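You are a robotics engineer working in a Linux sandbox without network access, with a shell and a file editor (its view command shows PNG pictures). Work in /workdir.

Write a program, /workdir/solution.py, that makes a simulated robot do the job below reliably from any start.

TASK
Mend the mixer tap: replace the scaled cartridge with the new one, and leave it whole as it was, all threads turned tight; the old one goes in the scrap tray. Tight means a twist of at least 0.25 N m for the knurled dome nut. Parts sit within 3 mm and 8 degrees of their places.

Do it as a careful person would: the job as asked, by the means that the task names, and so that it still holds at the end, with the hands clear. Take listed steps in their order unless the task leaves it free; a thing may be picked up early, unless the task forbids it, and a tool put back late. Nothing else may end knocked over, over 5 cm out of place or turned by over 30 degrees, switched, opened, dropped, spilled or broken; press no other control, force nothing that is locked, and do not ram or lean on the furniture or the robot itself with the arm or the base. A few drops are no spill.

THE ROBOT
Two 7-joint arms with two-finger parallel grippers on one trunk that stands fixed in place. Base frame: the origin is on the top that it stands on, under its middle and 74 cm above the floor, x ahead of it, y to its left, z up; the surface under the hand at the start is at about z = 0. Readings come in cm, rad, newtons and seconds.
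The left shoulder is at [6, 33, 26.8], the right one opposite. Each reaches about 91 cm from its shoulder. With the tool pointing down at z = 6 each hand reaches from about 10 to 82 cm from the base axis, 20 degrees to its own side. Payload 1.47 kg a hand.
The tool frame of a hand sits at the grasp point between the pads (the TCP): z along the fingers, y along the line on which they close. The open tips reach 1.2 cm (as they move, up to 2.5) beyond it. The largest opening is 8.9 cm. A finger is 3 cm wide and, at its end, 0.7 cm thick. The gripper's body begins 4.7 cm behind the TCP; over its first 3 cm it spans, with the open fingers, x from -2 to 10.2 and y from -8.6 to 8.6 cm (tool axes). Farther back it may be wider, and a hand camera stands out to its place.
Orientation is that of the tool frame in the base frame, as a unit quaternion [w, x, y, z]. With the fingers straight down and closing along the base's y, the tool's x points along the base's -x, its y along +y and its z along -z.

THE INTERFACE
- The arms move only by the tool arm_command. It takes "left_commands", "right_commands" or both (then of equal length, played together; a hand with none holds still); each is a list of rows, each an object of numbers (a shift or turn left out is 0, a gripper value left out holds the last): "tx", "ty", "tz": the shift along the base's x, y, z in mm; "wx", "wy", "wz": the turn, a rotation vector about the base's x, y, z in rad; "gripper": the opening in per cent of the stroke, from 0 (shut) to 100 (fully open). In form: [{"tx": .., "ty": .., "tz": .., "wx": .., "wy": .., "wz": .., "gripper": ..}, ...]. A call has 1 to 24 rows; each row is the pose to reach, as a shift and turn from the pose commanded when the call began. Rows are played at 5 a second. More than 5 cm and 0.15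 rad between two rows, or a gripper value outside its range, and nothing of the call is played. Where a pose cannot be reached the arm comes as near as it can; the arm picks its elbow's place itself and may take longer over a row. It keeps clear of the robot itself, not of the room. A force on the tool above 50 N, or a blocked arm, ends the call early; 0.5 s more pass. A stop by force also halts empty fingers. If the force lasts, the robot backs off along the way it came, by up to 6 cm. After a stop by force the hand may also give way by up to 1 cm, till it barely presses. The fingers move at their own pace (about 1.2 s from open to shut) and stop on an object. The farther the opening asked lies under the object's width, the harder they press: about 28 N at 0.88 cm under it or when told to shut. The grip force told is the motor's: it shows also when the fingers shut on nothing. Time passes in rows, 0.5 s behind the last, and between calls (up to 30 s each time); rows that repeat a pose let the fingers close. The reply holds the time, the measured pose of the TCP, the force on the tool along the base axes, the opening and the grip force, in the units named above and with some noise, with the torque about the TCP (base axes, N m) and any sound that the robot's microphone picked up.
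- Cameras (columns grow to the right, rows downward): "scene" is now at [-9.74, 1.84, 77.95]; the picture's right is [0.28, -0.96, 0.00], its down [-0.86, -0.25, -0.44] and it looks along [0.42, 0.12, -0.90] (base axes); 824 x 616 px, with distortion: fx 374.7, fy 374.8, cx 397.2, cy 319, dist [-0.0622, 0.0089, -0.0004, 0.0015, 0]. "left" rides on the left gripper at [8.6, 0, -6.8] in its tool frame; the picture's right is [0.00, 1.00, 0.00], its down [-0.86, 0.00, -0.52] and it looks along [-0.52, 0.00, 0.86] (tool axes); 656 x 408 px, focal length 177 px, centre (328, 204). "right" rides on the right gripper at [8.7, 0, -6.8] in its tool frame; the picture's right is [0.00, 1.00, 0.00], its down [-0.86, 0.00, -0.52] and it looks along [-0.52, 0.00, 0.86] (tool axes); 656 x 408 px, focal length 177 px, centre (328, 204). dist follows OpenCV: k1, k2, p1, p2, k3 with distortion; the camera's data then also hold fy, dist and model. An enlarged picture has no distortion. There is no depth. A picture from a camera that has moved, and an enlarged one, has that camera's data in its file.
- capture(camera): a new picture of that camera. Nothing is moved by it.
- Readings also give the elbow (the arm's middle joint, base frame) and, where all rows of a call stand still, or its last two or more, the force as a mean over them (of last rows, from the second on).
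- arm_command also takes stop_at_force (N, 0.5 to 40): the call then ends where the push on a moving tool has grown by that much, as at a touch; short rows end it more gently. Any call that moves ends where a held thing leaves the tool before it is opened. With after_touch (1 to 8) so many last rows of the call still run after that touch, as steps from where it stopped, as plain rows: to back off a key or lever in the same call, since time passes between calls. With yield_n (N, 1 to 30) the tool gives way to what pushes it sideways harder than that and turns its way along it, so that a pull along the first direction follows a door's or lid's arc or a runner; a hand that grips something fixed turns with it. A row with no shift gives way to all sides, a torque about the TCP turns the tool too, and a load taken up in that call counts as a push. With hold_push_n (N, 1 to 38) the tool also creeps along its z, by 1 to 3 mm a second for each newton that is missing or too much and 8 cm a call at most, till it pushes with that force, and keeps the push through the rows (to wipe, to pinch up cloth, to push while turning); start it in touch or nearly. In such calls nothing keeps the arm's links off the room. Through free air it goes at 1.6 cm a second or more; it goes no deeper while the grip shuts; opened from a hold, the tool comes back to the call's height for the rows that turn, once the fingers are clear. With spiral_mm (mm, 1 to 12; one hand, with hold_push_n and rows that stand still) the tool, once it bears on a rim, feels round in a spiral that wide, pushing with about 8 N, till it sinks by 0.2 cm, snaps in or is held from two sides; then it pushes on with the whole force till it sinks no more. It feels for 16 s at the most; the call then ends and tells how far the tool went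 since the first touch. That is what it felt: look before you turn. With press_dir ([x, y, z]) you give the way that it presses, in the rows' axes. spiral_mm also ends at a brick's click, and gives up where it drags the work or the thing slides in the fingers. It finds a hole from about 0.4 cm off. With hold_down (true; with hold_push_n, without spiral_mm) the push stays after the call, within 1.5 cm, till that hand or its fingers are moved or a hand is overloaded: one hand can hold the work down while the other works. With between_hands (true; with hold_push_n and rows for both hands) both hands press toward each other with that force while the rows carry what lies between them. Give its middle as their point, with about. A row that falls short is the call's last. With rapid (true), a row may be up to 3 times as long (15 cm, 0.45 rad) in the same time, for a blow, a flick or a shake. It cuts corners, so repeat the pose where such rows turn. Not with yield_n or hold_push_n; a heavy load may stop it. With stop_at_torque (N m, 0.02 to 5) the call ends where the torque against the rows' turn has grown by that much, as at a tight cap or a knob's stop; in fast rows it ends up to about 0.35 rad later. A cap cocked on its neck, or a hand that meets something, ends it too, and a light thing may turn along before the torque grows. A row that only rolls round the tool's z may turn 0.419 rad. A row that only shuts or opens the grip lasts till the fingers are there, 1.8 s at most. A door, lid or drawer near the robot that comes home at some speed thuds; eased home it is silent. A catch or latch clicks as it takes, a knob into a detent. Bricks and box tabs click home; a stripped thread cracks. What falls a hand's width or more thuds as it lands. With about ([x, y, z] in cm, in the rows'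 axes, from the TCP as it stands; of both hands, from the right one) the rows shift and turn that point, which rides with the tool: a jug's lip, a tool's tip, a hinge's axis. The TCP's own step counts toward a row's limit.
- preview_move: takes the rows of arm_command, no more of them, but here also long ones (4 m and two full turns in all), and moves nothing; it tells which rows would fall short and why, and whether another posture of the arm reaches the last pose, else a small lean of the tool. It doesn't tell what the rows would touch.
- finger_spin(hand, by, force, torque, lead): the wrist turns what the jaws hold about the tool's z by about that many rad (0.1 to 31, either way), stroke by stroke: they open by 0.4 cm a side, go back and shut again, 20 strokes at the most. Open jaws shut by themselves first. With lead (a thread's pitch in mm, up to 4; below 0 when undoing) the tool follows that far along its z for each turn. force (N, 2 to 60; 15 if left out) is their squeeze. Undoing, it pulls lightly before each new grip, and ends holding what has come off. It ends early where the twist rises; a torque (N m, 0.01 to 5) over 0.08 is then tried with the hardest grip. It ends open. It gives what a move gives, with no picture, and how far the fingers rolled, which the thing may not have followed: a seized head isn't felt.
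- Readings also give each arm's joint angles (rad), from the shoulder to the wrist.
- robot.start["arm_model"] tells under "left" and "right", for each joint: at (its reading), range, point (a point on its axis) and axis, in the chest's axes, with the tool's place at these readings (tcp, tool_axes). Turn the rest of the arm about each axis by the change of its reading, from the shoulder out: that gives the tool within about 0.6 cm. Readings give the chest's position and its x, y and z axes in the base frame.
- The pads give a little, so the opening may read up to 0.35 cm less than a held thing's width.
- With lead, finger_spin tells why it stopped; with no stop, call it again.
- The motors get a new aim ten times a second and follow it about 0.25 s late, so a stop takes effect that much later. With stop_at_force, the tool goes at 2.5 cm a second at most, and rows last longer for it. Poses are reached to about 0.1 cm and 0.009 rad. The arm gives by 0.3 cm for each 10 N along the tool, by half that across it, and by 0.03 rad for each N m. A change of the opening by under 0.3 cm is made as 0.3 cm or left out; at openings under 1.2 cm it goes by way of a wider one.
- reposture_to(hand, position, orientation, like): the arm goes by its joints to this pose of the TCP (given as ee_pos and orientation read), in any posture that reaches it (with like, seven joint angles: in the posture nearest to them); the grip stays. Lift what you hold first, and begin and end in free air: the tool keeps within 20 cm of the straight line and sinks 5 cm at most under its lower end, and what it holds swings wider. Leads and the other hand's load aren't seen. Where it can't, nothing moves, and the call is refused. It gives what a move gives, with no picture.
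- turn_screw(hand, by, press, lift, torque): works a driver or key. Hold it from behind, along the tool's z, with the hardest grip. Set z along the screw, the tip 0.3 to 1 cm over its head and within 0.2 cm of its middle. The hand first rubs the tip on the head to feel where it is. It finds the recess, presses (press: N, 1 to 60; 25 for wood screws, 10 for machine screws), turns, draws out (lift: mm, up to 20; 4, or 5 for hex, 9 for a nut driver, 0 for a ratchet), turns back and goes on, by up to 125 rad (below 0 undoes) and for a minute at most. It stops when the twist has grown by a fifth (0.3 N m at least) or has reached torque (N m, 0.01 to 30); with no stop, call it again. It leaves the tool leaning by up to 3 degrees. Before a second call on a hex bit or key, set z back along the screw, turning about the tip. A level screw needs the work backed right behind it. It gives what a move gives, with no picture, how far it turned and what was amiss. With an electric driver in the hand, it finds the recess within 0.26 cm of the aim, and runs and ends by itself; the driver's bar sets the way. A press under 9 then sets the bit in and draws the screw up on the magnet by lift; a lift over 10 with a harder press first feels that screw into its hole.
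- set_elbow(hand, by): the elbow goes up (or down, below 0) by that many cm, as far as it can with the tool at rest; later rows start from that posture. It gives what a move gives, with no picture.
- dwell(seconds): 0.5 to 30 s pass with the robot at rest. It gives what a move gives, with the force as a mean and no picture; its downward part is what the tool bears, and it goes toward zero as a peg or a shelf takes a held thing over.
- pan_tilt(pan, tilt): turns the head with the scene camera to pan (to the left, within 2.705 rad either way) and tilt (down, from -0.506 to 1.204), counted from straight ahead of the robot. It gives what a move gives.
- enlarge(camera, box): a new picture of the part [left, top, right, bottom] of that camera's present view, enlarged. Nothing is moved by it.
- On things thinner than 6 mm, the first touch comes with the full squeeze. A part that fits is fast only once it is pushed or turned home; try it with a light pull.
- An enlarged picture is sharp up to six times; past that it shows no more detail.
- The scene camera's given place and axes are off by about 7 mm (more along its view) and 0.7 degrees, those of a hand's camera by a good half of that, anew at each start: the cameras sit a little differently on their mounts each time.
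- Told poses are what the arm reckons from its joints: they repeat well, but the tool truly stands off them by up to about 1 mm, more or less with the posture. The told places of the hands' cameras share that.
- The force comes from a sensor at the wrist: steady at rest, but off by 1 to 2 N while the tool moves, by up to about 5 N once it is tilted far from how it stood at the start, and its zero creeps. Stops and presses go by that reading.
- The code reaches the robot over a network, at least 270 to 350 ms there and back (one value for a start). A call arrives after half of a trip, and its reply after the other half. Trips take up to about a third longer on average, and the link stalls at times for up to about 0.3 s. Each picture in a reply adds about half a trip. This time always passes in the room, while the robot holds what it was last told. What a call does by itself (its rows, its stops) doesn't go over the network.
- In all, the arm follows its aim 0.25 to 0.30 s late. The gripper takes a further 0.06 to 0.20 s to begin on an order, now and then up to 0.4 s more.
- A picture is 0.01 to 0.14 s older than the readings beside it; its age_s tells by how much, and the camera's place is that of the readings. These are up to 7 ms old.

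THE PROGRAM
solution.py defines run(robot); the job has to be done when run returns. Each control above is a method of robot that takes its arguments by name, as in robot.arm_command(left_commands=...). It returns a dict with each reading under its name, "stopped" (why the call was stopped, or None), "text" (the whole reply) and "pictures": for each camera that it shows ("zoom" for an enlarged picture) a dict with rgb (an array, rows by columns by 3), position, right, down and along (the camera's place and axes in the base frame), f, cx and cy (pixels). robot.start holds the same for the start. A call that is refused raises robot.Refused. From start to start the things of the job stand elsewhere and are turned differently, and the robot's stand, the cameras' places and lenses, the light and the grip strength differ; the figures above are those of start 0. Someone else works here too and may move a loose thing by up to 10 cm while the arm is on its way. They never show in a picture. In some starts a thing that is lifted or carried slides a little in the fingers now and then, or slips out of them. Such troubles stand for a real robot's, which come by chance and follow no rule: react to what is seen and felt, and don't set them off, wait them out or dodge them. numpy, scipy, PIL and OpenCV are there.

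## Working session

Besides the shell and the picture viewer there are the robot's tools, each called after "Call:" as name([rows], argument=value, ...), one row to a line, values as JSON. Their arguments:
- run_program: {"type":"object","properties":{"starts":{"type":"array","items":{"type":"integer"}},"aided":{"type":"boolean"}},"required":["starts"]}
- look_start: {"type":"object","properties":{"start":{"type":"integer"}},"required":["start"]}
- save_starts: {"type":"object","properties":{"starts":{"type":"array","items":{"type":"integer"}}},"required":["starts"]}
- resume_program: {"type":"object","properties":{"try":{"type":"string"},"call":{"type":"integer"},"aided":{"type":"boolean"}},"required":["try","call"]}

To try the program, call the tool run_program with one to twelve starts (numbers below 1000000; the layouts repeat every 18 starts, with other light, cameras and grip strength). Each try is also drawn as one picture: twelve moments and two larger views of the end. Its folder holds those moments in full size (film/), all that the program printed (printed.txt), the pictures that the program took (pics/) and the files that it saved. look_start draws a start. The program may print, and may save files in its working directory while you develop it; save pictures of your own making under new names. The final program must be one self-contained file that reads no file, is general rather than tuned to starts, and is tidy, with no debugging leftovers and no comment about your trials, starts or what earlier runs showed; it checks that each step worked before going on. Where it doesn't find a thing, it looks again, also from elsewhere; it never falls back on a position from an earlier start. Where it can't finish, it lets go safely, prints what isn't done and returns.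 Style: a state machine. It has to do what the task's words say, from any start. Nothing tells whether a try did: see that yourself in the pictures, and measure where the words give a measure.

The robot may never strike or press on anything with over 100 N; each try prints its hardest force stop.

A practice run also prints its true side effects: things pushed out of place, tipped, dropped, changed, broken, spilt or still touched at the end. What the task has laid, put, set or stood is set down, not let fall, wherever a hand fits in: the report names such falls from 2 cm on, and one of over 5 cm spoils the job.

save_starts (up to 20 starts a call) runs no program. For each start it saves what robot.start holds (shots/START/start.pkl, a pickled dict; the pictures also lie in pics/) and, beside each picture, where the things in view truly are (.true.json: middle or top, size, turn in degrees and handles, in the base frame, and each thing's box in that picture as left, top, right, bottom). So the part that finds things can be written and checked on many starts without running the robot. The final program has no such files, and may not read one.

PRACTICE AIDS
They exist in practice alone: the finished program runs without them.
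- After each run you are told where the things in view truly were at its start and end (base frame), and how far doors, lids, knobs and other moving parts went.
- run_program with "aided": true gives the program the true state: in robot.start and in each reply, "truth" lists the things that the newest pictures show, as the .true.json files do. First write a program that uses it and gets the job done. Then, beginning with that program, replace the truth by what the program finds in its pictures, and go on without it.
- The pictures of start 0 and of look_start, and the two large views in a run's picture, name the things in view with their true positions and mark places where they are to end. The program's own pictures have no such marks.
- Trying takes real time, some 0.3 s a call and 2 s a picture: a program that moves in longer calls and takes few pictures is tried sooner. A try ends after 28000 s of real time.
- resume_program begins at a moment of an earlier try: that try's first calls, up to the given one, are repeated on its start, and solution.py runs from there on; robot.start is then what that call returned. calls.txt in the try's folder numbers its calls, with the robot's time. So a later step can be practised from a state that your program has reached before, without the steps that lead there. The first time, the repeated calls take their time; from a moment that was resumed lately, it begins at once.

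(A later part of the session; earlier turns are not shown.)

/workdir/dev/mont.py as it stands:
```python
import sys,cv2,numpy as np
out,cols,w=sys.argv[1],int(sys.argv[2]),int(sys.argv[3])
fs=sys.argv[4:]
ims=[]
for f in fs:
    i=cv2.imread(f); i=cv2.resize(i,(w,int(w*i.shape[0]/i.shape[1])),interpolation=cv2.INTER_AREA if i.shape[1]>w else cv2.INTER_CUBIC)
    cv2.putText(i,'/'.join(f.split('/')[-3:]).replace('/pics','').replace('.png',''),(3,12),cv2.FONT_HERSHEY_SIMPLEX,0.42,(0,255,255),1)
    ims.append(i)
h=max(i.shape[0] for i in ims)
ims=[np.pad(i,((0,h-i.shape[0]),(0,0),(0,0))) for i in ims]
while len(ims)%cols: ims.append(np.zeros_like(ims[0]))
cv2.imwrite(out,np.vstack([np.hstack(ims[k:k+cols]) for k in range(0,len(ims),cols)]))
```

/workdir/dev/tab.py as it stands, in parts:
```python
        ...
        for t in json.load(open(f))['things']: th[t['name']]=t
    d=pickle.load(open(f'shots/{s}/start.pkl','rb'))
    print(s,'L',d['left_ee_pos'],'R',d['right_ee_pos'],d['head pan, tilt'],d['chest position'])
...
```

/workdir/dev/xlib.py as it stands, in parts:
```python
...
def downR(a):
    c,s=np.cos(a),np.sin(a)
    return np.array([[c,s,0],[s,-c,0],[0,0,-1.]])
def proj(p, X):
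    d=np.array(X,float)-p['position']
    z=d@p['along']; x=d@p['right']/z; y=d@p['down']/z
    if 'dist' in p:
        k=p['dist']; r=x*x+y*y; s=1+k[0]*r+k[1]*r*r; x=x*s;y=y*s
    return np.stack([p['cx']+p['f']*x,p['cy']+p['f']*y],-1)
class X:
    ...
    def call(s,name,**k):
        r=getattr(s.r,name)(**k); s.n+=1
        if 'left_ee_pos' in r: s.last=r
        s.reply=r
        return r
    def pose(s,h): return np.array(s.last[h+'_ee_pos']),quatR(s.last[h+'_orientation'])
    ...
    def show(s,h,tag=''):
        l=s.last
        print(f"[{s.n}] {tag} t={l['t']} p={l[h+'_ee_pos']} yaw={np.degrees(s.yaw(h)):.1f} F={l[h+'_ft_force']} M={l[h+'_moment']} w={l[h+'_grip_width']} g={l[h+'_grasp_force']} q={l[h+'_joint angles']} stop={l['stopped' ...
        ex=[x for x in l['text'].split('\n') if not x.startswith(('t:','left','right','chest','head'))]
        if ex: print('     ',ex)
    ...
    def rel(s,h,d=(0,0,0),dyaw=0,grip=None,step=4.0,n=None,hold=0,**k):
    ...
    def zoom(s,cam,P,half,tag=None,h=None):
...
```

```bash
cd /workdir; head -20 runs/008_start3/printed.txt | cut -c1-330; python3 dev/mont.py dev/m.png 3 500 $(ls runs/008_start3/pics/*zoom.png | tail -7 | head -3) runs/008_start3/film/0[4-9]*.png
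```

```text
[2]  t=313.2 p=[23.06, 15.01, 19.0] yaw=20.0 F=[0.6, -0.6, -0.1] M=[0.08, 0.07, -0.01] w=8.88 g=0.1 q=[0.37, -0.85, 0.398, 2.784, 0.321, 1.187, 0.866] stop=None
[3]  t=315.4 p=[15.67, 23.61, 16.98] yaw=19.9 F=[0.6, -0.5, -0.1] M=[0.06, 0.09, -0.01] w=3.0 g=0.0 q=[0.375, -1.522, 0.318, 3.056, 0.318, 1.606, 0.749] stop=None
   zoom 4 new 7.34 times; it has an f, cx and cy of its own (408, 656, 3) 1296.5
[6]  t=319.0 p=[15.66, 23.66, 10.98] yaw=19.8 F=[0.5, -0.7, -0.1] M=[0.09, 0.06, -0.01] w=3.0 g=0.0 q=[1.569, -1.969, -0.92, 3.159, -0.911, 1.958, 1.932] stop=None
   zoom 7 new 5.64 times; it has an f, cx and cy of its own (408, 656, 3) 997.1
[9]  t=321.4 p=[15.85, 23.53, 10.25] yaw=19.8 F=[0.6, -0.6, 0.1] M=[0.07, 0.07, -0.01] w=3.0 g=0.0 q=[1.585, -2.023, -1.0, 3.166, -0.988, 2.009, 1.955] stop=None
[10]  t=323.0 p=[15.86, 23.51, 10.25] yaw=19.9 F=[0.6, -0.4, 0.0] M=[0.04, 0.07, -0.01] w=0.0 g=23.0 q=[1.6, -2.005, -0.997, 3.163, -0.986, 2.004, 1.967] stop=None
   zoom 11 new gripped 5.46 times; it has an f, cx and cy of its own (408, 656, 3) 965.0
[12]  t=325.2 p=[15.62, 23.57, 20.08] yaw=19.9 F=[0.5, -0.4, -0.2] M=[0.06, 0.07, -0.02] w=0.0 g=22.4 q=[1.815, -1.728, -0.543, 2.904, -0.571, 1.934, 2.033] stop=None
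[15]  t=330.9 p=[22.97, 15.04, 18.51] yaw=-90.0 F=[0.6, -0.5, 0.1] M=[0.06, 0.08, -0.01] w=0.0 g=22.6 q=[2.29, -1.714, -0.909, 2.677, -1.021, 1.988, 0.323] stop=None
     T {'name': 'new cartridge', 'centre': [15.7, 23.6, 3.3], 'size': [4.0, 3.5, 6.5], 'yaw': -70.0, 'tilt': 0, 'foot_top_z': [0.0, 6.5]}
   zoom 16 new above 4.32 times; it has an f, cx and cy of its own (408, 656, 3) 763.6
[17]  t=332.7 p=[23.0, 14.99, 18.02] yaw=-90.0 F=[0.5, -0.4, 0.0] M=[0.05, 0.07, -0.01] w=0.0 g=22.9 q=[2.283, -1.719, -0.925, 2.686, -1.035, 1.981, 0.319] stop=None
     T {'name': 'new cartridge', 'centre': [15.7, 23.6, 3.3], 'size': [4.0, 3.5, 6.5], 'yaw': -70.0, 'tilt': 0, 'foot_top_z': [0.0, 6.5]}
[18]  t=334.1 p=[22.98, 14.97, 17.57] yaw=-90.0 F=[0.7, -0.4, -0.2] M=[0.05, 0.1, -0.01] w=0.0 g=23.0 q=[2.276, -1.724, -0.939, 2.695, -1.047, 1.977, 0.318] stop=None
     T {'name': 'new cartridge', 'centre': [15.7, 23.6, 3.3], 'size': [4.0, 3.5, 6.5], 'yaw': -70.0, 'tilt': 0, 'foot_top_z': [0.0, 6.5]}
[19]  t=335.5 p=[23.03, 14.96, 17.13] yaw=-90.0 F=[0.6, -0.5, 0.0] M=[0.06, 0.08, -0.01] w=0.0 g=22.7 q=[2.227, -1.676, -0.958, 2.71, -1.042, 1.918, 0.284] stop=None
     T {'name': 'new cartridge', 'centre': [15.7, 23.6, 3.3], 'size': [4.0, 3.5, 6.5], 'yaw': -70.0, 'tilt': 0, 'foot_top_z': [0.0, 6.5]}
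[20]  t=336.9 p=[23.04, 15.05, 16.75] yaw=-90.0 F=[0.5, -0.5, 0.0] M=[0.06, 0.07, 0.0] w=0.0 g=22.9 q=[2.217, -1.682, -0.97, 2.721, -1.054, 1.913, 0.279] stop=None
     T {'name': 'new cartridge', 'centre': [15.7, 23.6, 3.3], 'size': [4.0, 3.5, 6.5], 'yaw': -70.0, 'tilt': 0, 'foot_top_z': [0.0, 6.5]}
```

View /workdir/dev/m.png

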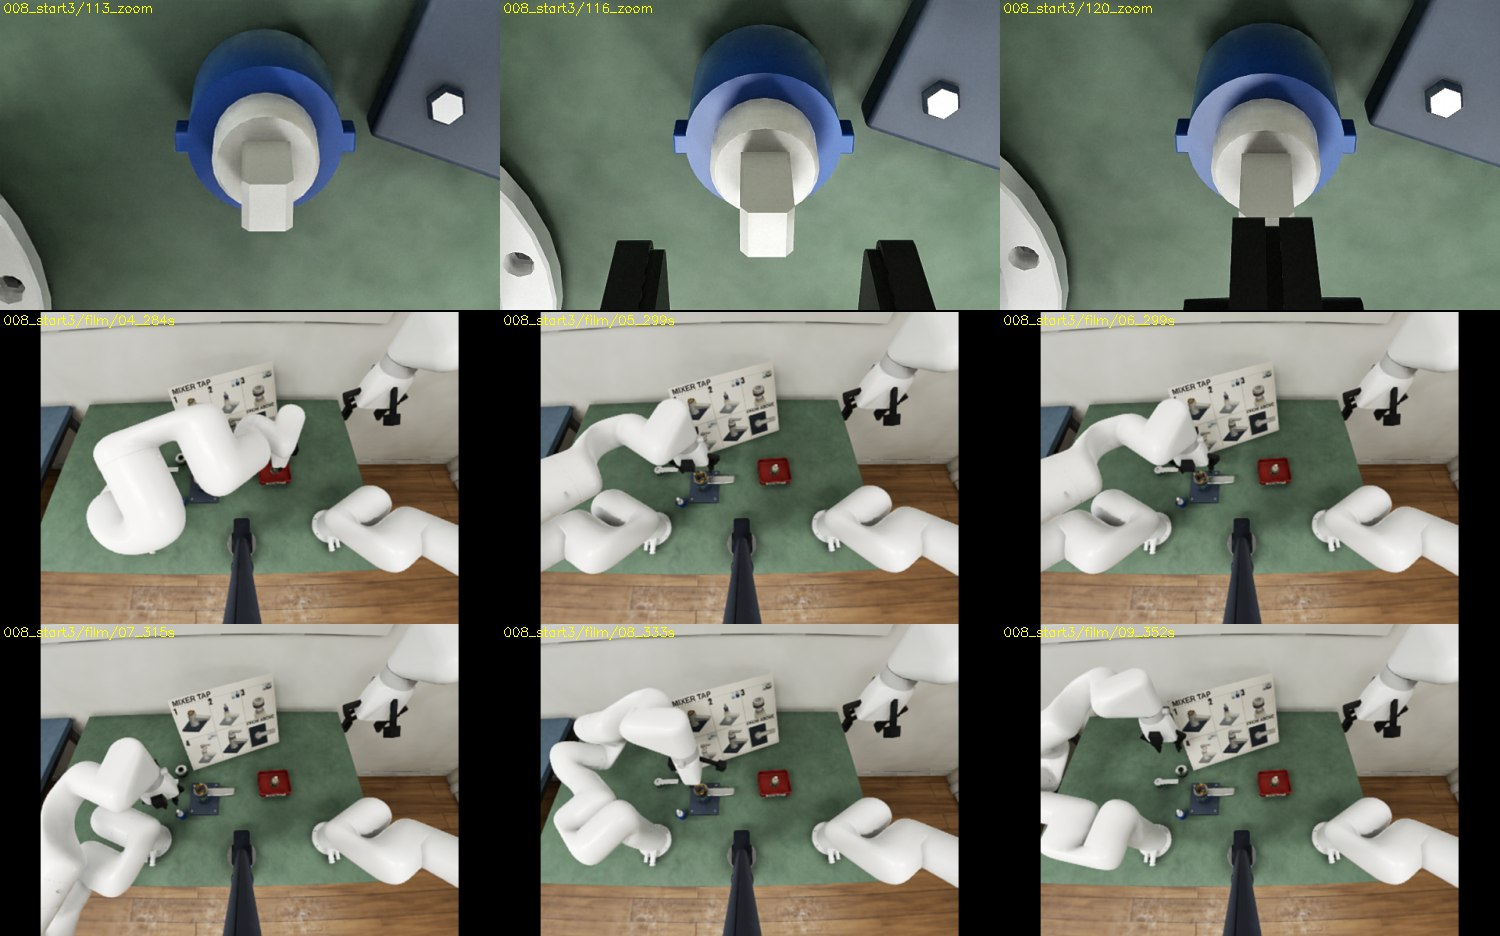

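```bash
cd /workdir
cat > dev/x6.py <<'E'
def quat(R):
    q=Rot.from_matrix(R).as_quat(); return [float(q[3]),float(q[0]),float(q[1]),float(q[2])]
def nat(h,p,yaw):
    s=1 if h=='right' else -1
    d=np.array(p[:2])-[6,-33*s]; r=np.hypot(*d)-7.6; z=p[2]+24.7-26.8; az=np.arctan2(d[1],d[0])
    L1,L2=np.hypot(29.3,5.25),np.hypot(34.25,7.75); D=np.hypot(r,z)
    a=np.arccos((L1*L1+D*D-L2*L2)/(2*L1*D)); b=np.arccos((L1*L1+L2*L2-D*D)/(2*L1*L2))
    j2=np.arctan2(r,z)-a-np.arctan2(5.25,29.3); j4=np.pi-b+np.arctan2(5.25,29.3)+np.arctan2(7.75,34.25)
    j7=(az-yaw+np.pi)%(2*np.pi)-np.pi
    return [s*az,j2,0,j4,0,np.pi-j2-j4,s*j7]
def run(robot):
    x=X(robot); h='right'
    T=np.array([23,15,0.]); C=np.array([15.7,23.6,0])
    print(nat(h,x.pose(h)[0],np.pi), robot.start['right_joint angles'])
    def rp(h,p,yaw):
        try:
            x.call('reposture_to',hand=h,position=[float(v) for v in p],orientation=quat(downR(yaw)),like=[float(v) for v in nat(h,p,yaw)]); x.show(h); print('   nat',np.array(nat(h,p,yaw)))
        except robot.Refused as e: print('REF',e)
    rp('left',[20,60,34],1.0)
    for yaw in (np.pi,np.pi/2,0,-1.0):
        rp(h,[23,15,22],yaw)
        x.zoom(h,T+[0,0,1],9,'plate'); x.zoom(h,T+[0,0,15],3,'dots')
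    rp(h,[23,15,30],0)
    x.zoom(h,T+[0,0,1],9,'plate'); x.zoom(h,T+[0,0,15],3,'dots')
    rp(h,[31,15,19],0)
    x.zoom(h,T+[0,0,8],10,'side')
    rp(h,[12,12,19],np.pi)
    x.zoom(h,T+[0,0,8],10,'side')
    x.call('capture',camera=h)
    for rows in ([dict(tx=-60,ty=-300),dict(tx=-60,ty=-300,tz=-120)],[dict(tx=-90,ty=23),dict(tx=-90,ty=23,tz=-120)],[dict(tx=37,ty=116),dict(tx=37,ty=116,tz=-120)],[dict(wz=1.0),dict(wz=2.0)],[dict(tx=-120,ty=-120)]):
        r=x.call('preview_move',right_commands=rows); print({k:v for k,v in r.items() if k not in('truth',)})
    rp(h,[25,-5,30],np.pi/2)
    x.zoom('scene',[25,-5,40],22,'hand')
    rp(h,[25,-5,30],0)
    x.zoom('scene',[25,-5,40],22,'hand')
    x.zoom('scene',[53,4.7,13],26,'leaflet')
    x.rel(h,dyaw=1.5); x.show(h)
    x.call('set_elbow',hand=h,by=20); x.show(h)
E
cat dev/xlib.py dev/x6.py > solution.py
```

```text
(no output)
```

Call:
run_program(starts=[3], aided=true)

```text
start 3: the program ran to its end; ended at 40 s after 36 calls; force stops 0; side effects: none; picture: runs/009_start3/film.png
truly, at the start (base frame, cm): new cartridge middle [15.7, 23.6, 3.3], turned -70.0 degrees; knurled dome nut middle [23.0, 15.0, 10.9], turned 0.0 degrees; tap lever middle [23.0, 11.5, 14.1], turned 0.0 degrees; scrap top [29.2, -13.9, 0.4], turned -87.0 degrees; leaflet middle [53.1, 4.7, 13.3], turned -69.0 degrees; scrap tray middle [29.2, -13.9, 1.5], turned -87.0 degrees
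truly, at the end (base frame, cm): new cartridge middle [15.7, 23.6, 3.3], turned -70.0 degrees; knurled dome nut middle [23.0, 15.0, 10.9], turned 0.0 degrees; tap lever middle [23.0, 11.5, 14.1], turned 0.0 degrees; scrap top [29.2, -13.9, 0.4], turned -87.0 degrees; scrap tray middle [29.2, -13.9, 1.5], turned -87.0 degrees; leaflet middle [53.1, 4.7, 13.3], turned -69.0 degrees
one, 'text': 'right hand would fall short: row 1, 2 (row 1: the arm would meet the other arm; short by 5.1 cm and 0.0 rad; another posture of the arm reaches the last pose)', 'right hand would fall short': 'row 1, 2 (row 1: the arm would meet the other arm; short by 5.1 cm and 0.0 rad; another posture of the arm reaches the last pose)', 'pictures': {}}
{'stopped': None, 'text': 'right hand would fall short: row 1, 2 (row 1: the arm would meet the other arm; short by 9.9 cm and 0.0 rad; no clear posture reaches the last pose from here; it does with the tool turned by [0.192, 0.192, 0.0] rad about the base axes)', 'right hand would fall short': 'row 1, 2 (row 1: the arm would meet the other arm; short by 9.9 cm and 0.0 rad; no clear posture reaches the last pose from here; it does with the tool turned by [0.192, 0.192, 0.0] rad about the base axes)', 'pictures': {}}
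{'stopped': None, 'text': 'every row is in reach', 'every row is in reach': '', 'pictures': {}}
{'stopped': None, 'text': "right hand would fall short: row 1 (row 1: the arm would meet the robot's body; short by 4.6 cm and 0.0 rad; no clear posture reaches the last pose from here; it does with the tool turned by [-0.367, 0.367, 0.0] rad about the base axes)", 'right hand would fall short': "row 1 (row 1: the arm would meet the robot's body; short by 4.6 cm and 0.0 rad; no clear posture reaches the last pose from here; it does with the tool turned by [-0.367, 0.367, 0.0] rad about the base axes)", 'pictures': {}}
[27]  t=30.0 p=[24.99, -5.07, 29.95] yaw=89.7 F=[0.1, 0.4, 0.0] M=[-0.07, 0.01, 0.0] w=8.88 g=0.1 q=[0.929, -0.483, 0.037, 2.292, 0.019, 1.332, -0.609] stop=None
   nat [ 0.975 -0.48   0.     2.288  0.     1.334 -0.596]
   zoom 29 hand 1.65 times; it has an f, cx and cy of its own (613, 824, 3) 651.2
[30]  t=33.6 p=[25.0, -5.0, 30.0] yaw=0.0 F=[0.1, 0.2, 0.0] M=[-0.05, 0.0, 0.0] w=8.88 g=0.0 q=[0.932, -0.48, 0.033, 2.288, 0.016, 1.333, 0.96] stop=None
   nat [ 0.975 -0.48   0.     2.288  0.     1.334  0.975]
   zoom 32 hand 1.65 times; it has an f, cx and cy of its own (613, 824, 3) 651.2
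   zoom 34 leaflet 2.46 times; it has an f, cx and cy of its own (613, 824, 3) 973.3
[35]  t=38.4 p=[24.99, -4.99, 29.95] yaw=85.9 F=[0.1, 0.2, 0.1] M=[-0.06, 0.0, 0.0] w=8.88 g=0.0 q=[1.25, -0.496, -0.218, 2.29, -0.108, 1.337, -0.417] stop=None
[36]  t=39.5 p=[24.99, -5.0, 29.95] yaw=85.7 F=[0.0, 0.2, 0.2] M=[-0.05, 0.0, 0.01] w=8.88 g=0.2 q=[1.25, -0.496, -0.218, 2.29, -0.108, 1.337, -0.415] stop=None
```

```bash
cd /workdir; grep -v "^   zoom" runs/009_start3/printed.txt | head -20 | cut -c1-330 | sed 's/F=.*q=/q=/'; ls runs/009_start3/pics/*.png | tr '\n' ' '; P=runs/009_start3/pics; python3 dev/mont.py dev/m.png 3 560 $(ls $P/*zoom.png | tail -5) $(ls $P/*right.png | tail -1)
```

```text
[np.float64(0.8415702293004466), np.float64(0.05611735322213535), 0, np.float64(1.6605135704002902), 0, np.float64(1.4249617299673674), np.float64(-2.3000224242893466)] [0.771, 0.056, 0.073, 1.662, -0.003, 1.424, -2.297]
[1]  t=3.9 p=[19.98, 60.0, 34.02] yaw=57.2 q=[-1.045, -0.593, -0.031, 2.253, -0.023, 1.48, -0.068] stop=None
   nat [-1.092 -0.592  0.     2.252  0.     1.481 -0.092]
[2]  t=5.3 p=[23.02, 14.97, 21.98] yaw=-180.0 q=[1.187, 0.14, 0.047, 1.895, -0.009, 1.108, -1.904] stop=None
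   nat [ 1.23   0.138  0.     1.897  0.     1.107 -1.911]
[5]  t=9.0 p=[23.0, 14.98, 22.01] yaw=89.9 q=[1.218, 0.14, 0.014, 1.895, -0.003, 1.11, -0.337] stop=None
   nat [ 1.23   0.138  0.     1.897  0.     1.107 -0.34 ]
[8]  t=12.6 p=[22.95, 15.0, 21.98] yaw=0.1 q=[1.264, 0.138, -0.037, 1.899, 0.01, 1.107, 1.222] stop=None
   nat [1.23  0.138 0.    1.897 0.    1.107 1.23 ]
[11]  t=15.6 p=[22.97, 15.03, 22.05] yaw=-57.2 q=[1.297, 0.141, -0.07, 1.892, 0.01, 1.114, 2.222] stop=None
   nat [1.23  0.138 0.    1.897 0.    1.107 2.23 ]
[14]  t=18.6 p=[22.95, 14.95, 29.96] yaw=-0.0 q=[1.225, 0.098, 0.005, 1.719, 0.0, 1.321, 1.232] stop=None
   nat [1.23  0.102 0.    1.711 0.    1.328 1.23 ]
[17]  t=20.9 p=[31.0, 14.98, 19.0] yaw=-0.2 q=[1.122, 0.267, -0.037, 1.815, 0.012, 1.056, 1.084] stop=None
   nat [1.091 0.269 0.    1.812 0.    1.061 1.091]
[19]  t=25.4 p=[11.95, 11.98, 19.06] yaw=179.9 q=[1.223, -0.012, 0.216, 2.168, -0.002, 0.983, -1.7] stop=None
   nat [ 1.438 -0.01   0.     2.166  0.     0.986 -1.703]
{'stopped': None, 'text': "right hand would fall short: row 2 (row 2: the arm would meet the robot's body; short by 8.4 cm and 0.0 rad; no clear posture reaches the last pose from here; it does with the tool turned by [-0.262, 0.0, 0.0] rad about the base axes)", 'right hand would fall short': "row 2 (row 2: the arm would meet t
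{'stopped': None, 'text': 'right hand would fall short: row 1, 2 (row 1: the arm would meet the other arm; short by 5.1 cm and 0.0 rad; another posture of the arm reaches the last pose)', 'right hand would fall short': 'row 1, 2 (row 1: the arm would meet the other arm; short by 5.1 cm and 0.0 rad; another posture of the arm rea
{'stopped': None, 'text': 'right hand would fall short: row 1, 2 (row 1: the arm would meet the other arm; short by 9.9 cm and 0.0 rad; no clear posture reaches the last pose from here; it does with the tool turned by [0.192, 0.192, 0.0] rad about the base axes)', 'right hand would fall short': 'row 1, 2 (row 1: the arm would me
runs/009_start3/pics/000_left.png runs/009_start3/pics/000_right.png runs/009_start3/pics/000_scene.png runs/009_start3/pics/004_zoom.png runs/009_start3/pics/005_zoom.png runs/009_start3/pics/007_zoom.png runs/009_start3/pics/008_zoom.png runs/009_start3/pics/011_zoom.png runs/009_start3/pics/012_zoom.png runs/009_start3/pics/014_zoom.png runs/009_start3/pics/015_zoom.png runs/009_start3/pics/018_zoom.png runs/009_start3/pics/019_zoom.png runs/009_start3/pics/021_zoom.png runs/009_start3/pics/024_zoom.png runs/009_start3/pics/025_right.png runs/009_start3/pics/032_scene.png runs/009_start3/pics/033_zoom.png runs/009_start3/pics/035_scene.png runs/009_start3/pics/036_zoom.png runs/009_start3/pics/037_scene.png runs/009_start3/pics/038_zoom.png 
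```

View /workdir/dev/m.png

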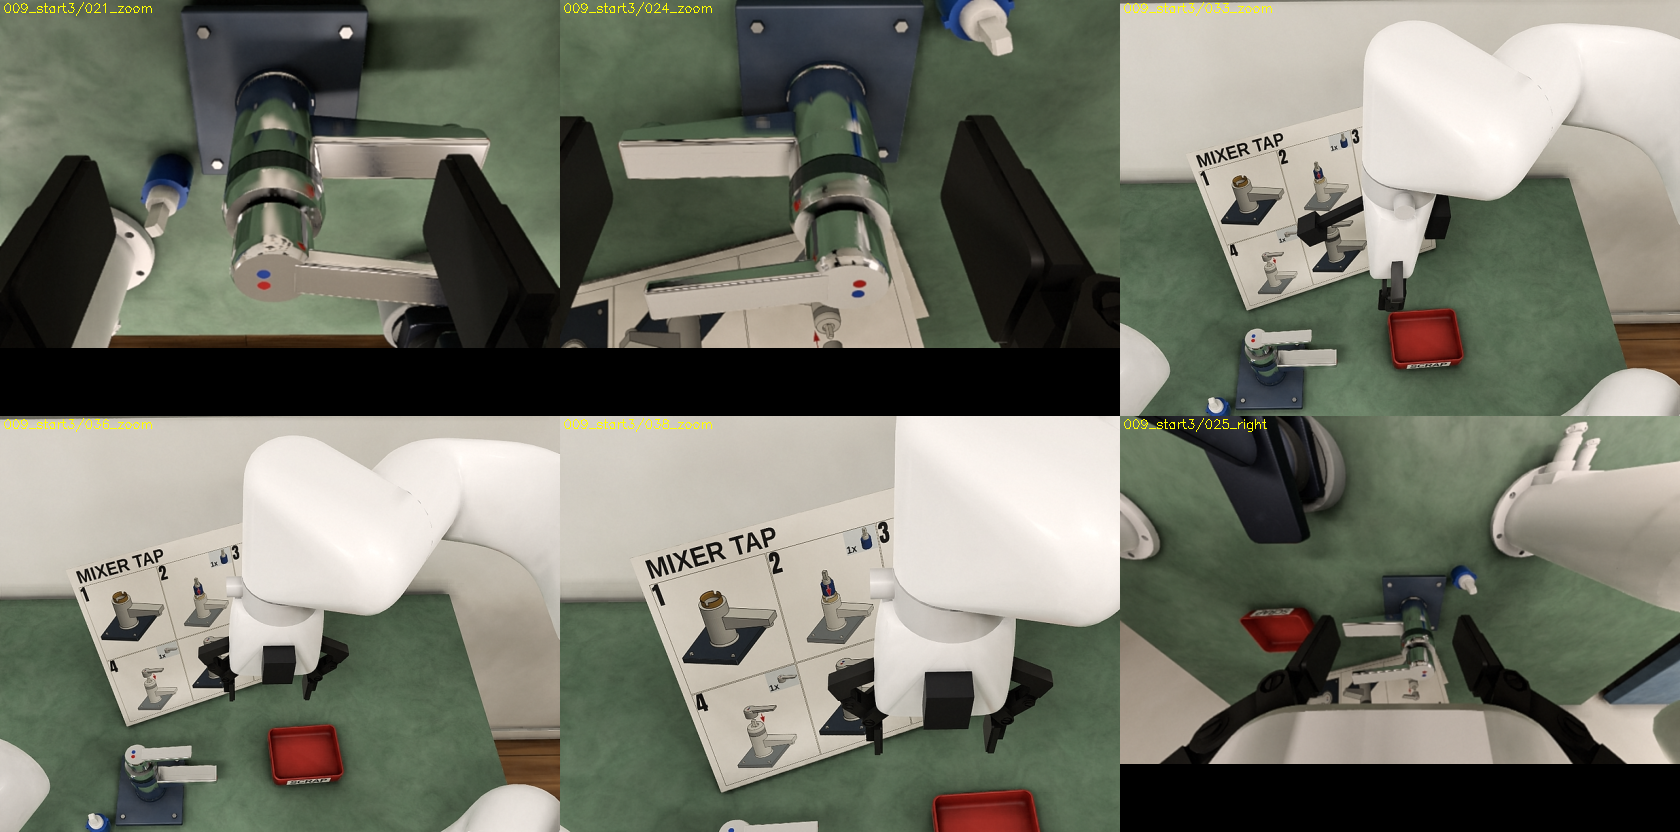

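```bash
cd /workdir
cat > dev/g1.py <<'E'
import sys; sys.path.insert(0,'dev')
from xlib import *
from scipy.optimize import least_squares
log=pickle.load(open('runs/009_start3/log.pkl','rb'))
T=np.array([23,15,0.])
def blobs(mask,amin):
    n,lab,st,c=cv2.connectedComponentsWithStats(mask.astype(np.uint8))
    return [(c[i]+0.0,st[i]) for i in range(1,n) if st[i,4]>amin]
obs=[]
for e in log:
    p=e['pic']; im=p['rgb'].astype(float)
    if e['tag']=='dots':
        for k,(m,g) in enumerate((((im[...,0]>1.8*im[...,1])&(im[...,0]>90),[-.42,.35,15.35]),((im[...,2]>1.6*im[...,0])&(im[...,2]>110),[.42,.35,15.35]))):
            b=min(blobs(m,300),key=lambda b:np.linalg.norm(b[0]-proj(p,T+g))); obs.append((p,k,b[0])); print(e['n'],k,b[0]-proj(p,T+g),2*np.sqrt(b[1][4]/np.pi)/p['f']*np.linalg.norm(p['position']-T-g))
    if e['tag']=='plate':
        g=im.mean(2)
        for k,(sx,sy) in enumerate(((1,1),(1,-1),(-1,1),(-1,-1))):
            u=proj(p,T+[sx*5.8,sy*4.2,1.3]); x0,y0=int(u[0])-25,int(u[1])-25
            if x0<0 or y0<0 or y0+50>408: continue
            w=g[y0:y0+50,x0:x0+50]; md=np.median(w)
            bs=[b for b in blobs(w>md+0.5*(w.max()-md),40) if b[1][0]>0 and b[1][1]>0 and b[1][0]+b[1][2]<50 and b[1][1]+b[1][3]<50 and b[1][4]>0.6*b[1][2]*b[1][3]]
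            if len(bs)==1: obs.append((p,2+k,bs[0][0]+[x0,y0])); print(e['n'],2+k,bs[0][0]+[x0,y0]-u,bs[0][1])
def cal(p,c):
    R=np.stack([p['right'],p['down'],p['along']],1); R2=R@Rot.from_rotvec(c[3:]).as_matrix()
    return dict(p,position=p['position']+R@c[:3],right=R2[:,0],down=R2[:,1],along=R2[:,2])
def pts(v):
    t=np.array([v[6],v[7],0]); a,b,zb,d,o,zd=v[8:14]
    return t+np.array([[-d,o,zd],[d,o,zd],[a,b,zb],[a,-b,zb],[-a,b,zb],[-a,-b,zb]])
def res(v):
    P=pts(v); return np.concatenate([(proj(cal(p,v[:6]),P[k])-0.5-u)/p['f']*np.linalg.norm(p['position']-P[k])*10 for p,k,u in obs]+[[(v[10]-1.3)*1]])
r=least_squares(res,np.r_[np.zeros(6),23,15,5.8,4.2,1.3,.42,.35,15.35],loss='soft_l1',f_scale=.1)
print(r.x); print(r.fun[:-1].reshape(-1,2).T)
np.save('dev/cal009.npy',r.x)
E
python3 dev/g1.py
```

```text
3 2 [ 1.588 -9.399] [ 19  10  17  13 163]
3 4 [ 0.681 -1.265] [ 17  15  20  19 295]
4 0 [-17.527 -33.02 ] 0.5388691920855654Traceback (most recent call last):
  File "/workdir/dev/g1.py", line 14, in <module>
    b=min(blobs(m,300),key=lambda b:np.linalg.norm(b[0]-proj(p,T+g))); obs.append((p,k,b[0])); print(e['n'],k,b[0]-proj(p,T+g),2*np.sqrt(b[1][4]/np.pi)/p['f']*np.linalg.norm(p['position']-T-g))
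ValueError: min() iterable argument is empty
```

```bash
cd /workdir; sed -i 's/(im\[...,2\]>1.6\*im\[...,0\])&(im\[...,2\]>110)/(im[...,2]>1.4*im[...,0])\&(im[...,2]>im[...,0]+35)/' dev/g1.py; python3 dev/g1.py | tail -32
```

```text
3 2 [ 1.588 -9.399] [ 19  10  17  13 163]
3 4 [ 0.681 -1.265] [ 17  15  20  19 295]
4 0 [-17.527 -33.02 ] 0.5388691920855654
4 1 [-17.057 -36.248] 0.5328638641402789
6 3 [-13.042   1.098] [  5  19  15  15 170]
6 5 [-2.793  1.975] [ 15  21  16  15 181]
7 0 [-20.335 -37.239] 0.5374245549557557
7 1 [-25.179 -37.46 ] 0.5440015186757777
9 3 [-1.056 -0.246] [ 15  16  20  20 307]
9 4 [-16.588  -8.37 ] [  1  11  17  14 183]
9 5 [  0.621 -12.522] [20 11 13  5 58]
10 0 [-31.541 -32.97 ] 0.4076411647763713
10 1 [-28.311 -29.511] 0.4899467613797428
12 2 [-6.914  6.337] [ 10  25  18  15 207]
12 3 [  0.581 -10.703] [ 16   5  21  21 329]
13 0 [-21.194 -29.452] 0.5377598666525973
13 1 [-17.101 -27.351] 0.5408191830386248
15 3 [-1.696 -0.013] [ 14  16  20  20 301]
16 0 [-26.992 -26.716] 0.5628570515454348
16 1 [-27.483 -23.023] 0.5788976087303882
[ 0.298  0.244 -0.197 -0.001  0.     0.005 22.974 15.036  5.615  4.618  1.326  0.398  0.393 14.955]
[[ 0.213  0.028  0.115  0.145 -0.11   0.119 -0.066 -0.065 -0.089  0.168 -0.079  0.955  0.344 -0.153 -0.221 -0.345 -0.376  0.099  0.004 -0.017]
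 [-0.334 -0.005  0.015  0.012 -0.036  0.053  0.023  0.019  0.218  0.026  1.677  0.007  0.003 -0.151 -0.115 -0.032 -0.03   0.036 -0.013 -0.009]]
```

```bash
cd /workdir
cat > dev/g2.py <<'E'
import sys; sys.path.insert(0,'dev')
from xlib import *
import json
log=pickle.load(open('runs/009_start3/log.pkl','rb'))
p=[e for e in log if e['tag']=='leaflet'][0]['pic']
def ray(p,u,v): return p['along']+p['right']*(u-p['cx'])/p['f']+p['down']*(v-p['cy'])/p['f']
def onz(p,u,v,z): d=ray(p,u,v); return p['position']+d*(z-p['position'][2])/d[2]
def loc(P,c,yaw): return Rot.from_euler('z',-yaw,degrees=True).apply(P-[c[0],c[1],0])
k=824/560
print(loc(onz(p,(631-560)*k,(558-416)*k,26.5),(53.1,4.7),-69), loc(onz(p,(723-560)*k,(792-416)*k,0),(53.1,4.7),-69))
# rectified face from start 17
p=json.load(open('runs/003_start17/pics/003_zoom.json')); p={k:np.array(v) if isinstance(v,list) else v for k,v in p.items()}
im=cv2.imread('runs/003_start17/pics/003_zoom.png')
for top in (5.6,):
    a,b=np.meshgrid(np.arange(-24,24,.05),np.arange(33,-3,-.05))
    L=np.hypot(top+9.65,26.5)
    P=np.stack([a,-9.65+b/L*(top+9.65),b/L*26.5],-1).reshape(-1,3)
    P=Rot.from_euler('z',-94,degrees=True).apply(P)+[49.2,2,0]
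    u=proj(p,P).reshape(*a.shape,2).astype(np.float32)
    o=cv2.remap(im,u[...,0],u[...,1],cv2.INTER_LINEAR)
    for t in range(-20,21,5): cv2.putText(o,str(t),(int((t+24)*20)-8,715),0,.5,(0,255,255),1); cv2.line(o,((t+24)*20,680),((t+24)*20,700),(0,255,255))
    for t in range(0,31,5): cv2.putText(o,str(t),(0,(33-t)*20+5),0,.5,(0,255,255),1); cv2.line(o,(25,(33-t)*20),(45,(33-t)*20),(0,255,255))
    cv2.imwrite('dev/m.png',o)
# pole bracket tip by triangulation
def tri(obs):
    A=np.zeros((3,3));b=np.zeros(3)
    for p,u,v in obs:
        d=ray(p,u,v); d/=np.linalg.norm(d); M=np.eye(3)-np.outer(d,d); A+=M;b+=M@p['position']
    return np.linalg.solve(A,b)
J=lambda f:{k:np.array(v) if isinstance(v,list) else v for k,v in json.load(open(f)).items()}
k=656/560
s=J('shots/0/pics/000_scene.json'); r=J('runs/009_start3/pics/025_right.json')
print(tri([(s,426,399),(r,(1308-1120)*k,(541-416)*k)]),tri([(s,451,403),(r,(1250-1120)*k,(543-416)*k)]))
print(onz(s,426,455,0),onz(s,399,455,0))
E
python3 dev/g2.py
```

```text
[-21.848   5.81   26.5  ] [-21.501  -9.471   0.   ]
[7.812 1.478 8.084] [ 7.597 -3.013 10.469]
[-0.489 -1.344  0.   ] [-1.985  3.748  0.   ]
```

View /workdir/dev/m.png

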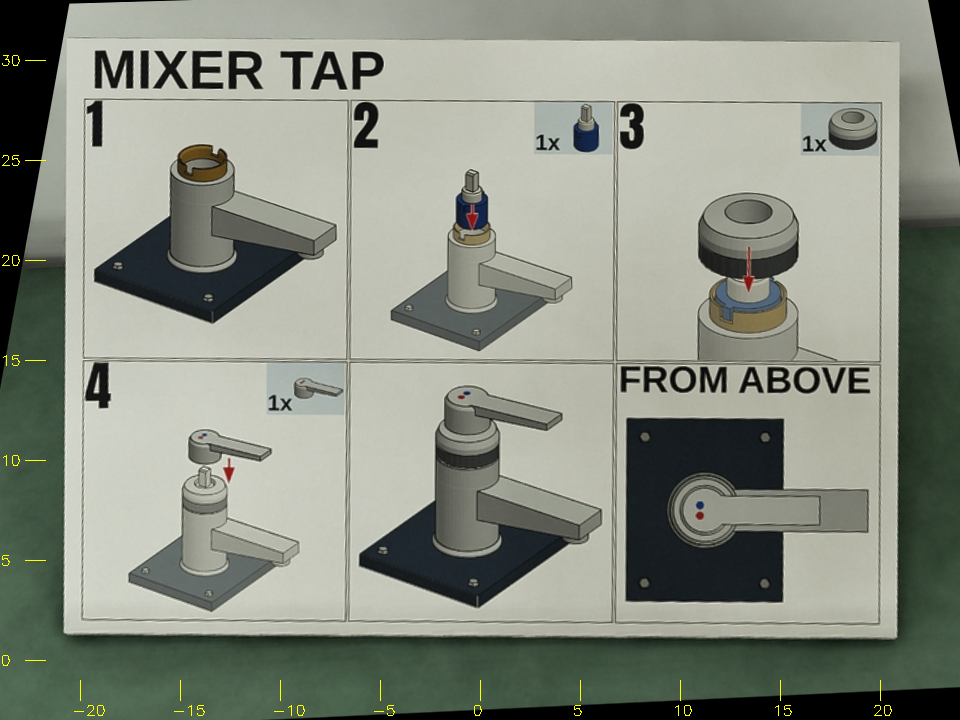

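```bash
cd /workdir
cat > dev/g3.py <<'E'
import sys; sys.path.insert(0,'dev')
from xlib import *
import json,glob
tiles=[]
for s in (0,1,5,6,7,9,12,13,14,15,16,17):
    d=pickle.load(open(f'shots/{s}/start.pkl','rb'))
    X,Y=np.meshgrid(np.arange(110,-50,-.5),np.arange(95,-95,-.5),indexing='ij')
    P=np.stack([X,Y,0*X],-1).reshape(-1,3)
    out=np.zeros((*X.shape,3),np.uint8); done=np.zeros(X.shape,bool)
    for c in ('scene','left','right'):
        p=d['pictures'][c]; u=proj(p,P).reshape(*X.shape,2).astype(np.float32)
        o=cv2.remap(p['rgb'],u[...,0],u[...,1],cv2.INTER_LINEAR); o[((P-p['position'])@p['along']).reshape(X.shape)<5]=0
        f=o.astype(float); g=(f[...,1]>1.15*f[...,0])&(f[...,1]>1.02*f[...,2])
        m=(~done&g) if c!='scene' else np.ones_like(g); out[m]=o[m]; done|=g
    out=out[...,::-1].copy()
    for x,y in ((6,33),(6,-33),(0,0),(33,35),(33,-35)): cv2.circle(out,(int((95-y)*2),int((110-x)*2)),4,(0,0,255),-1)
    for x in range(-50,110,50): cv2.line(out,(0,(110-x)*2),(380,(110-x)*2),(0,255,255))
    for y in range(-50,51,50): cv2.line(out,((95-y)*2,0),((95-y)*2,320),(0,255,255))
    cv2.putText(out,str(s),(3,18),0,.7,(255,0,255),2)
    tiles.append(out)
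cv2.imwrite('dev/m.png',np.vstack([np.hstack(tiles[i:i+4]) for i in (0,4,8)]))
E
python3 dev/g3.py
```

```text
(no output)
```

View /workdir/dev/m.png

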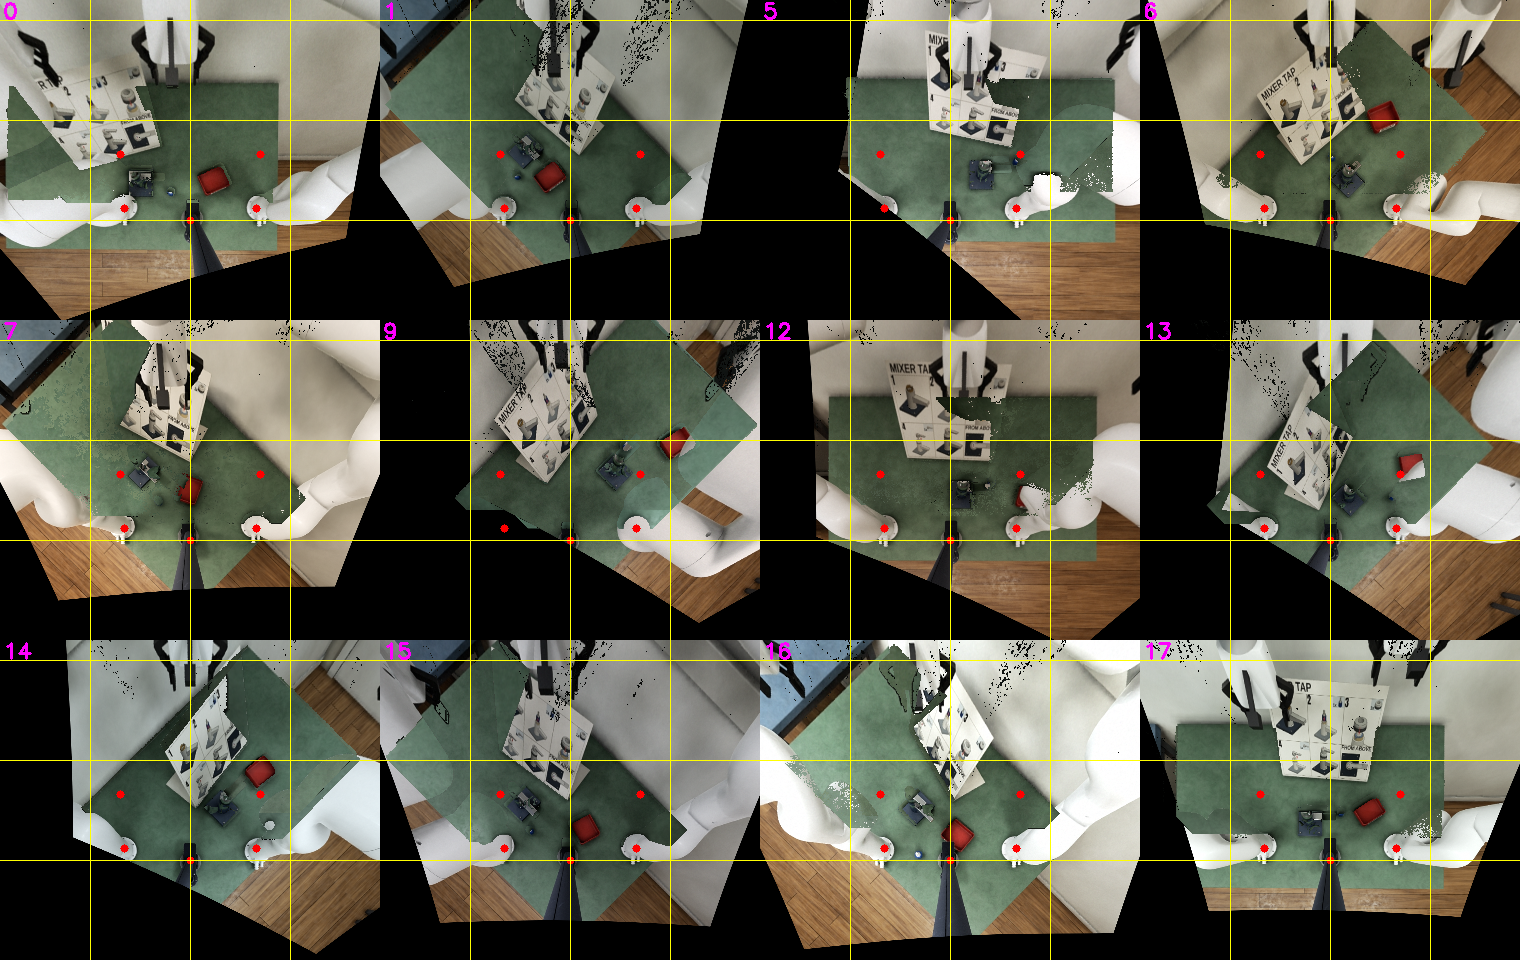

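```bash
cd /workdir; cat > dev/g4.py <<'E'
import sys; sys.path.insert(0,'dev')
from xlib import *
def onz(p,u,v,z):
    x,y=(u-p['cx'])/p['f'],(v-p['cy'])/p['f']; r=x*x+y*y; s=1+p['dist'][0]*r*1.1; x/=s;y/=s
    d=p['along']+p['right']*x+p['down']*y; return p['position']+d*(z-p['position'][2])/d[2]
p=pickle.load(open('shots/0/start.pkl','rb'))['pictures']['scene']
print('floor/wall',onz(p,660,368,-74),onz(p,750,388,-74),'table corner',onz(p,644,237,0))
p=pickle.load(open('shots/17/start.pkl','rb'))['pictures']['scene']
k=824/660
print('floor/wall',onz(p,(1900-1320)*k,(716-493)*k,-74),'table corner',onz(p,(1832-1320)*k,(598-493)*k,0))
p=pickle.load(open('shots/13/start.pkl','rb'))['pictures']['scene']
print('floor/wall',onz(p,(955-660)*k,88*k,-74)@[.707,.707,0],'table corner',onz(p,(1079-660)*k,146*k,0),onz(p,(865-660)*k,115*k,0)@[.707,.707,0])
E
python3 dev/g4.py
```

```text
floor/wall [ 70.282 -94.62  -74.   ] [  72.081 -135.544  -74.   ] table corner [ 68.502 -44.186   0.   ]
floor/wall [  67.286 -127.891  -74.   ] table corner [ 67.742 -57.294   0.   ]
floor/wall 59.758386838915705 table corner [ 46.173 -81.493   0.   ] 55.18403357817807
```

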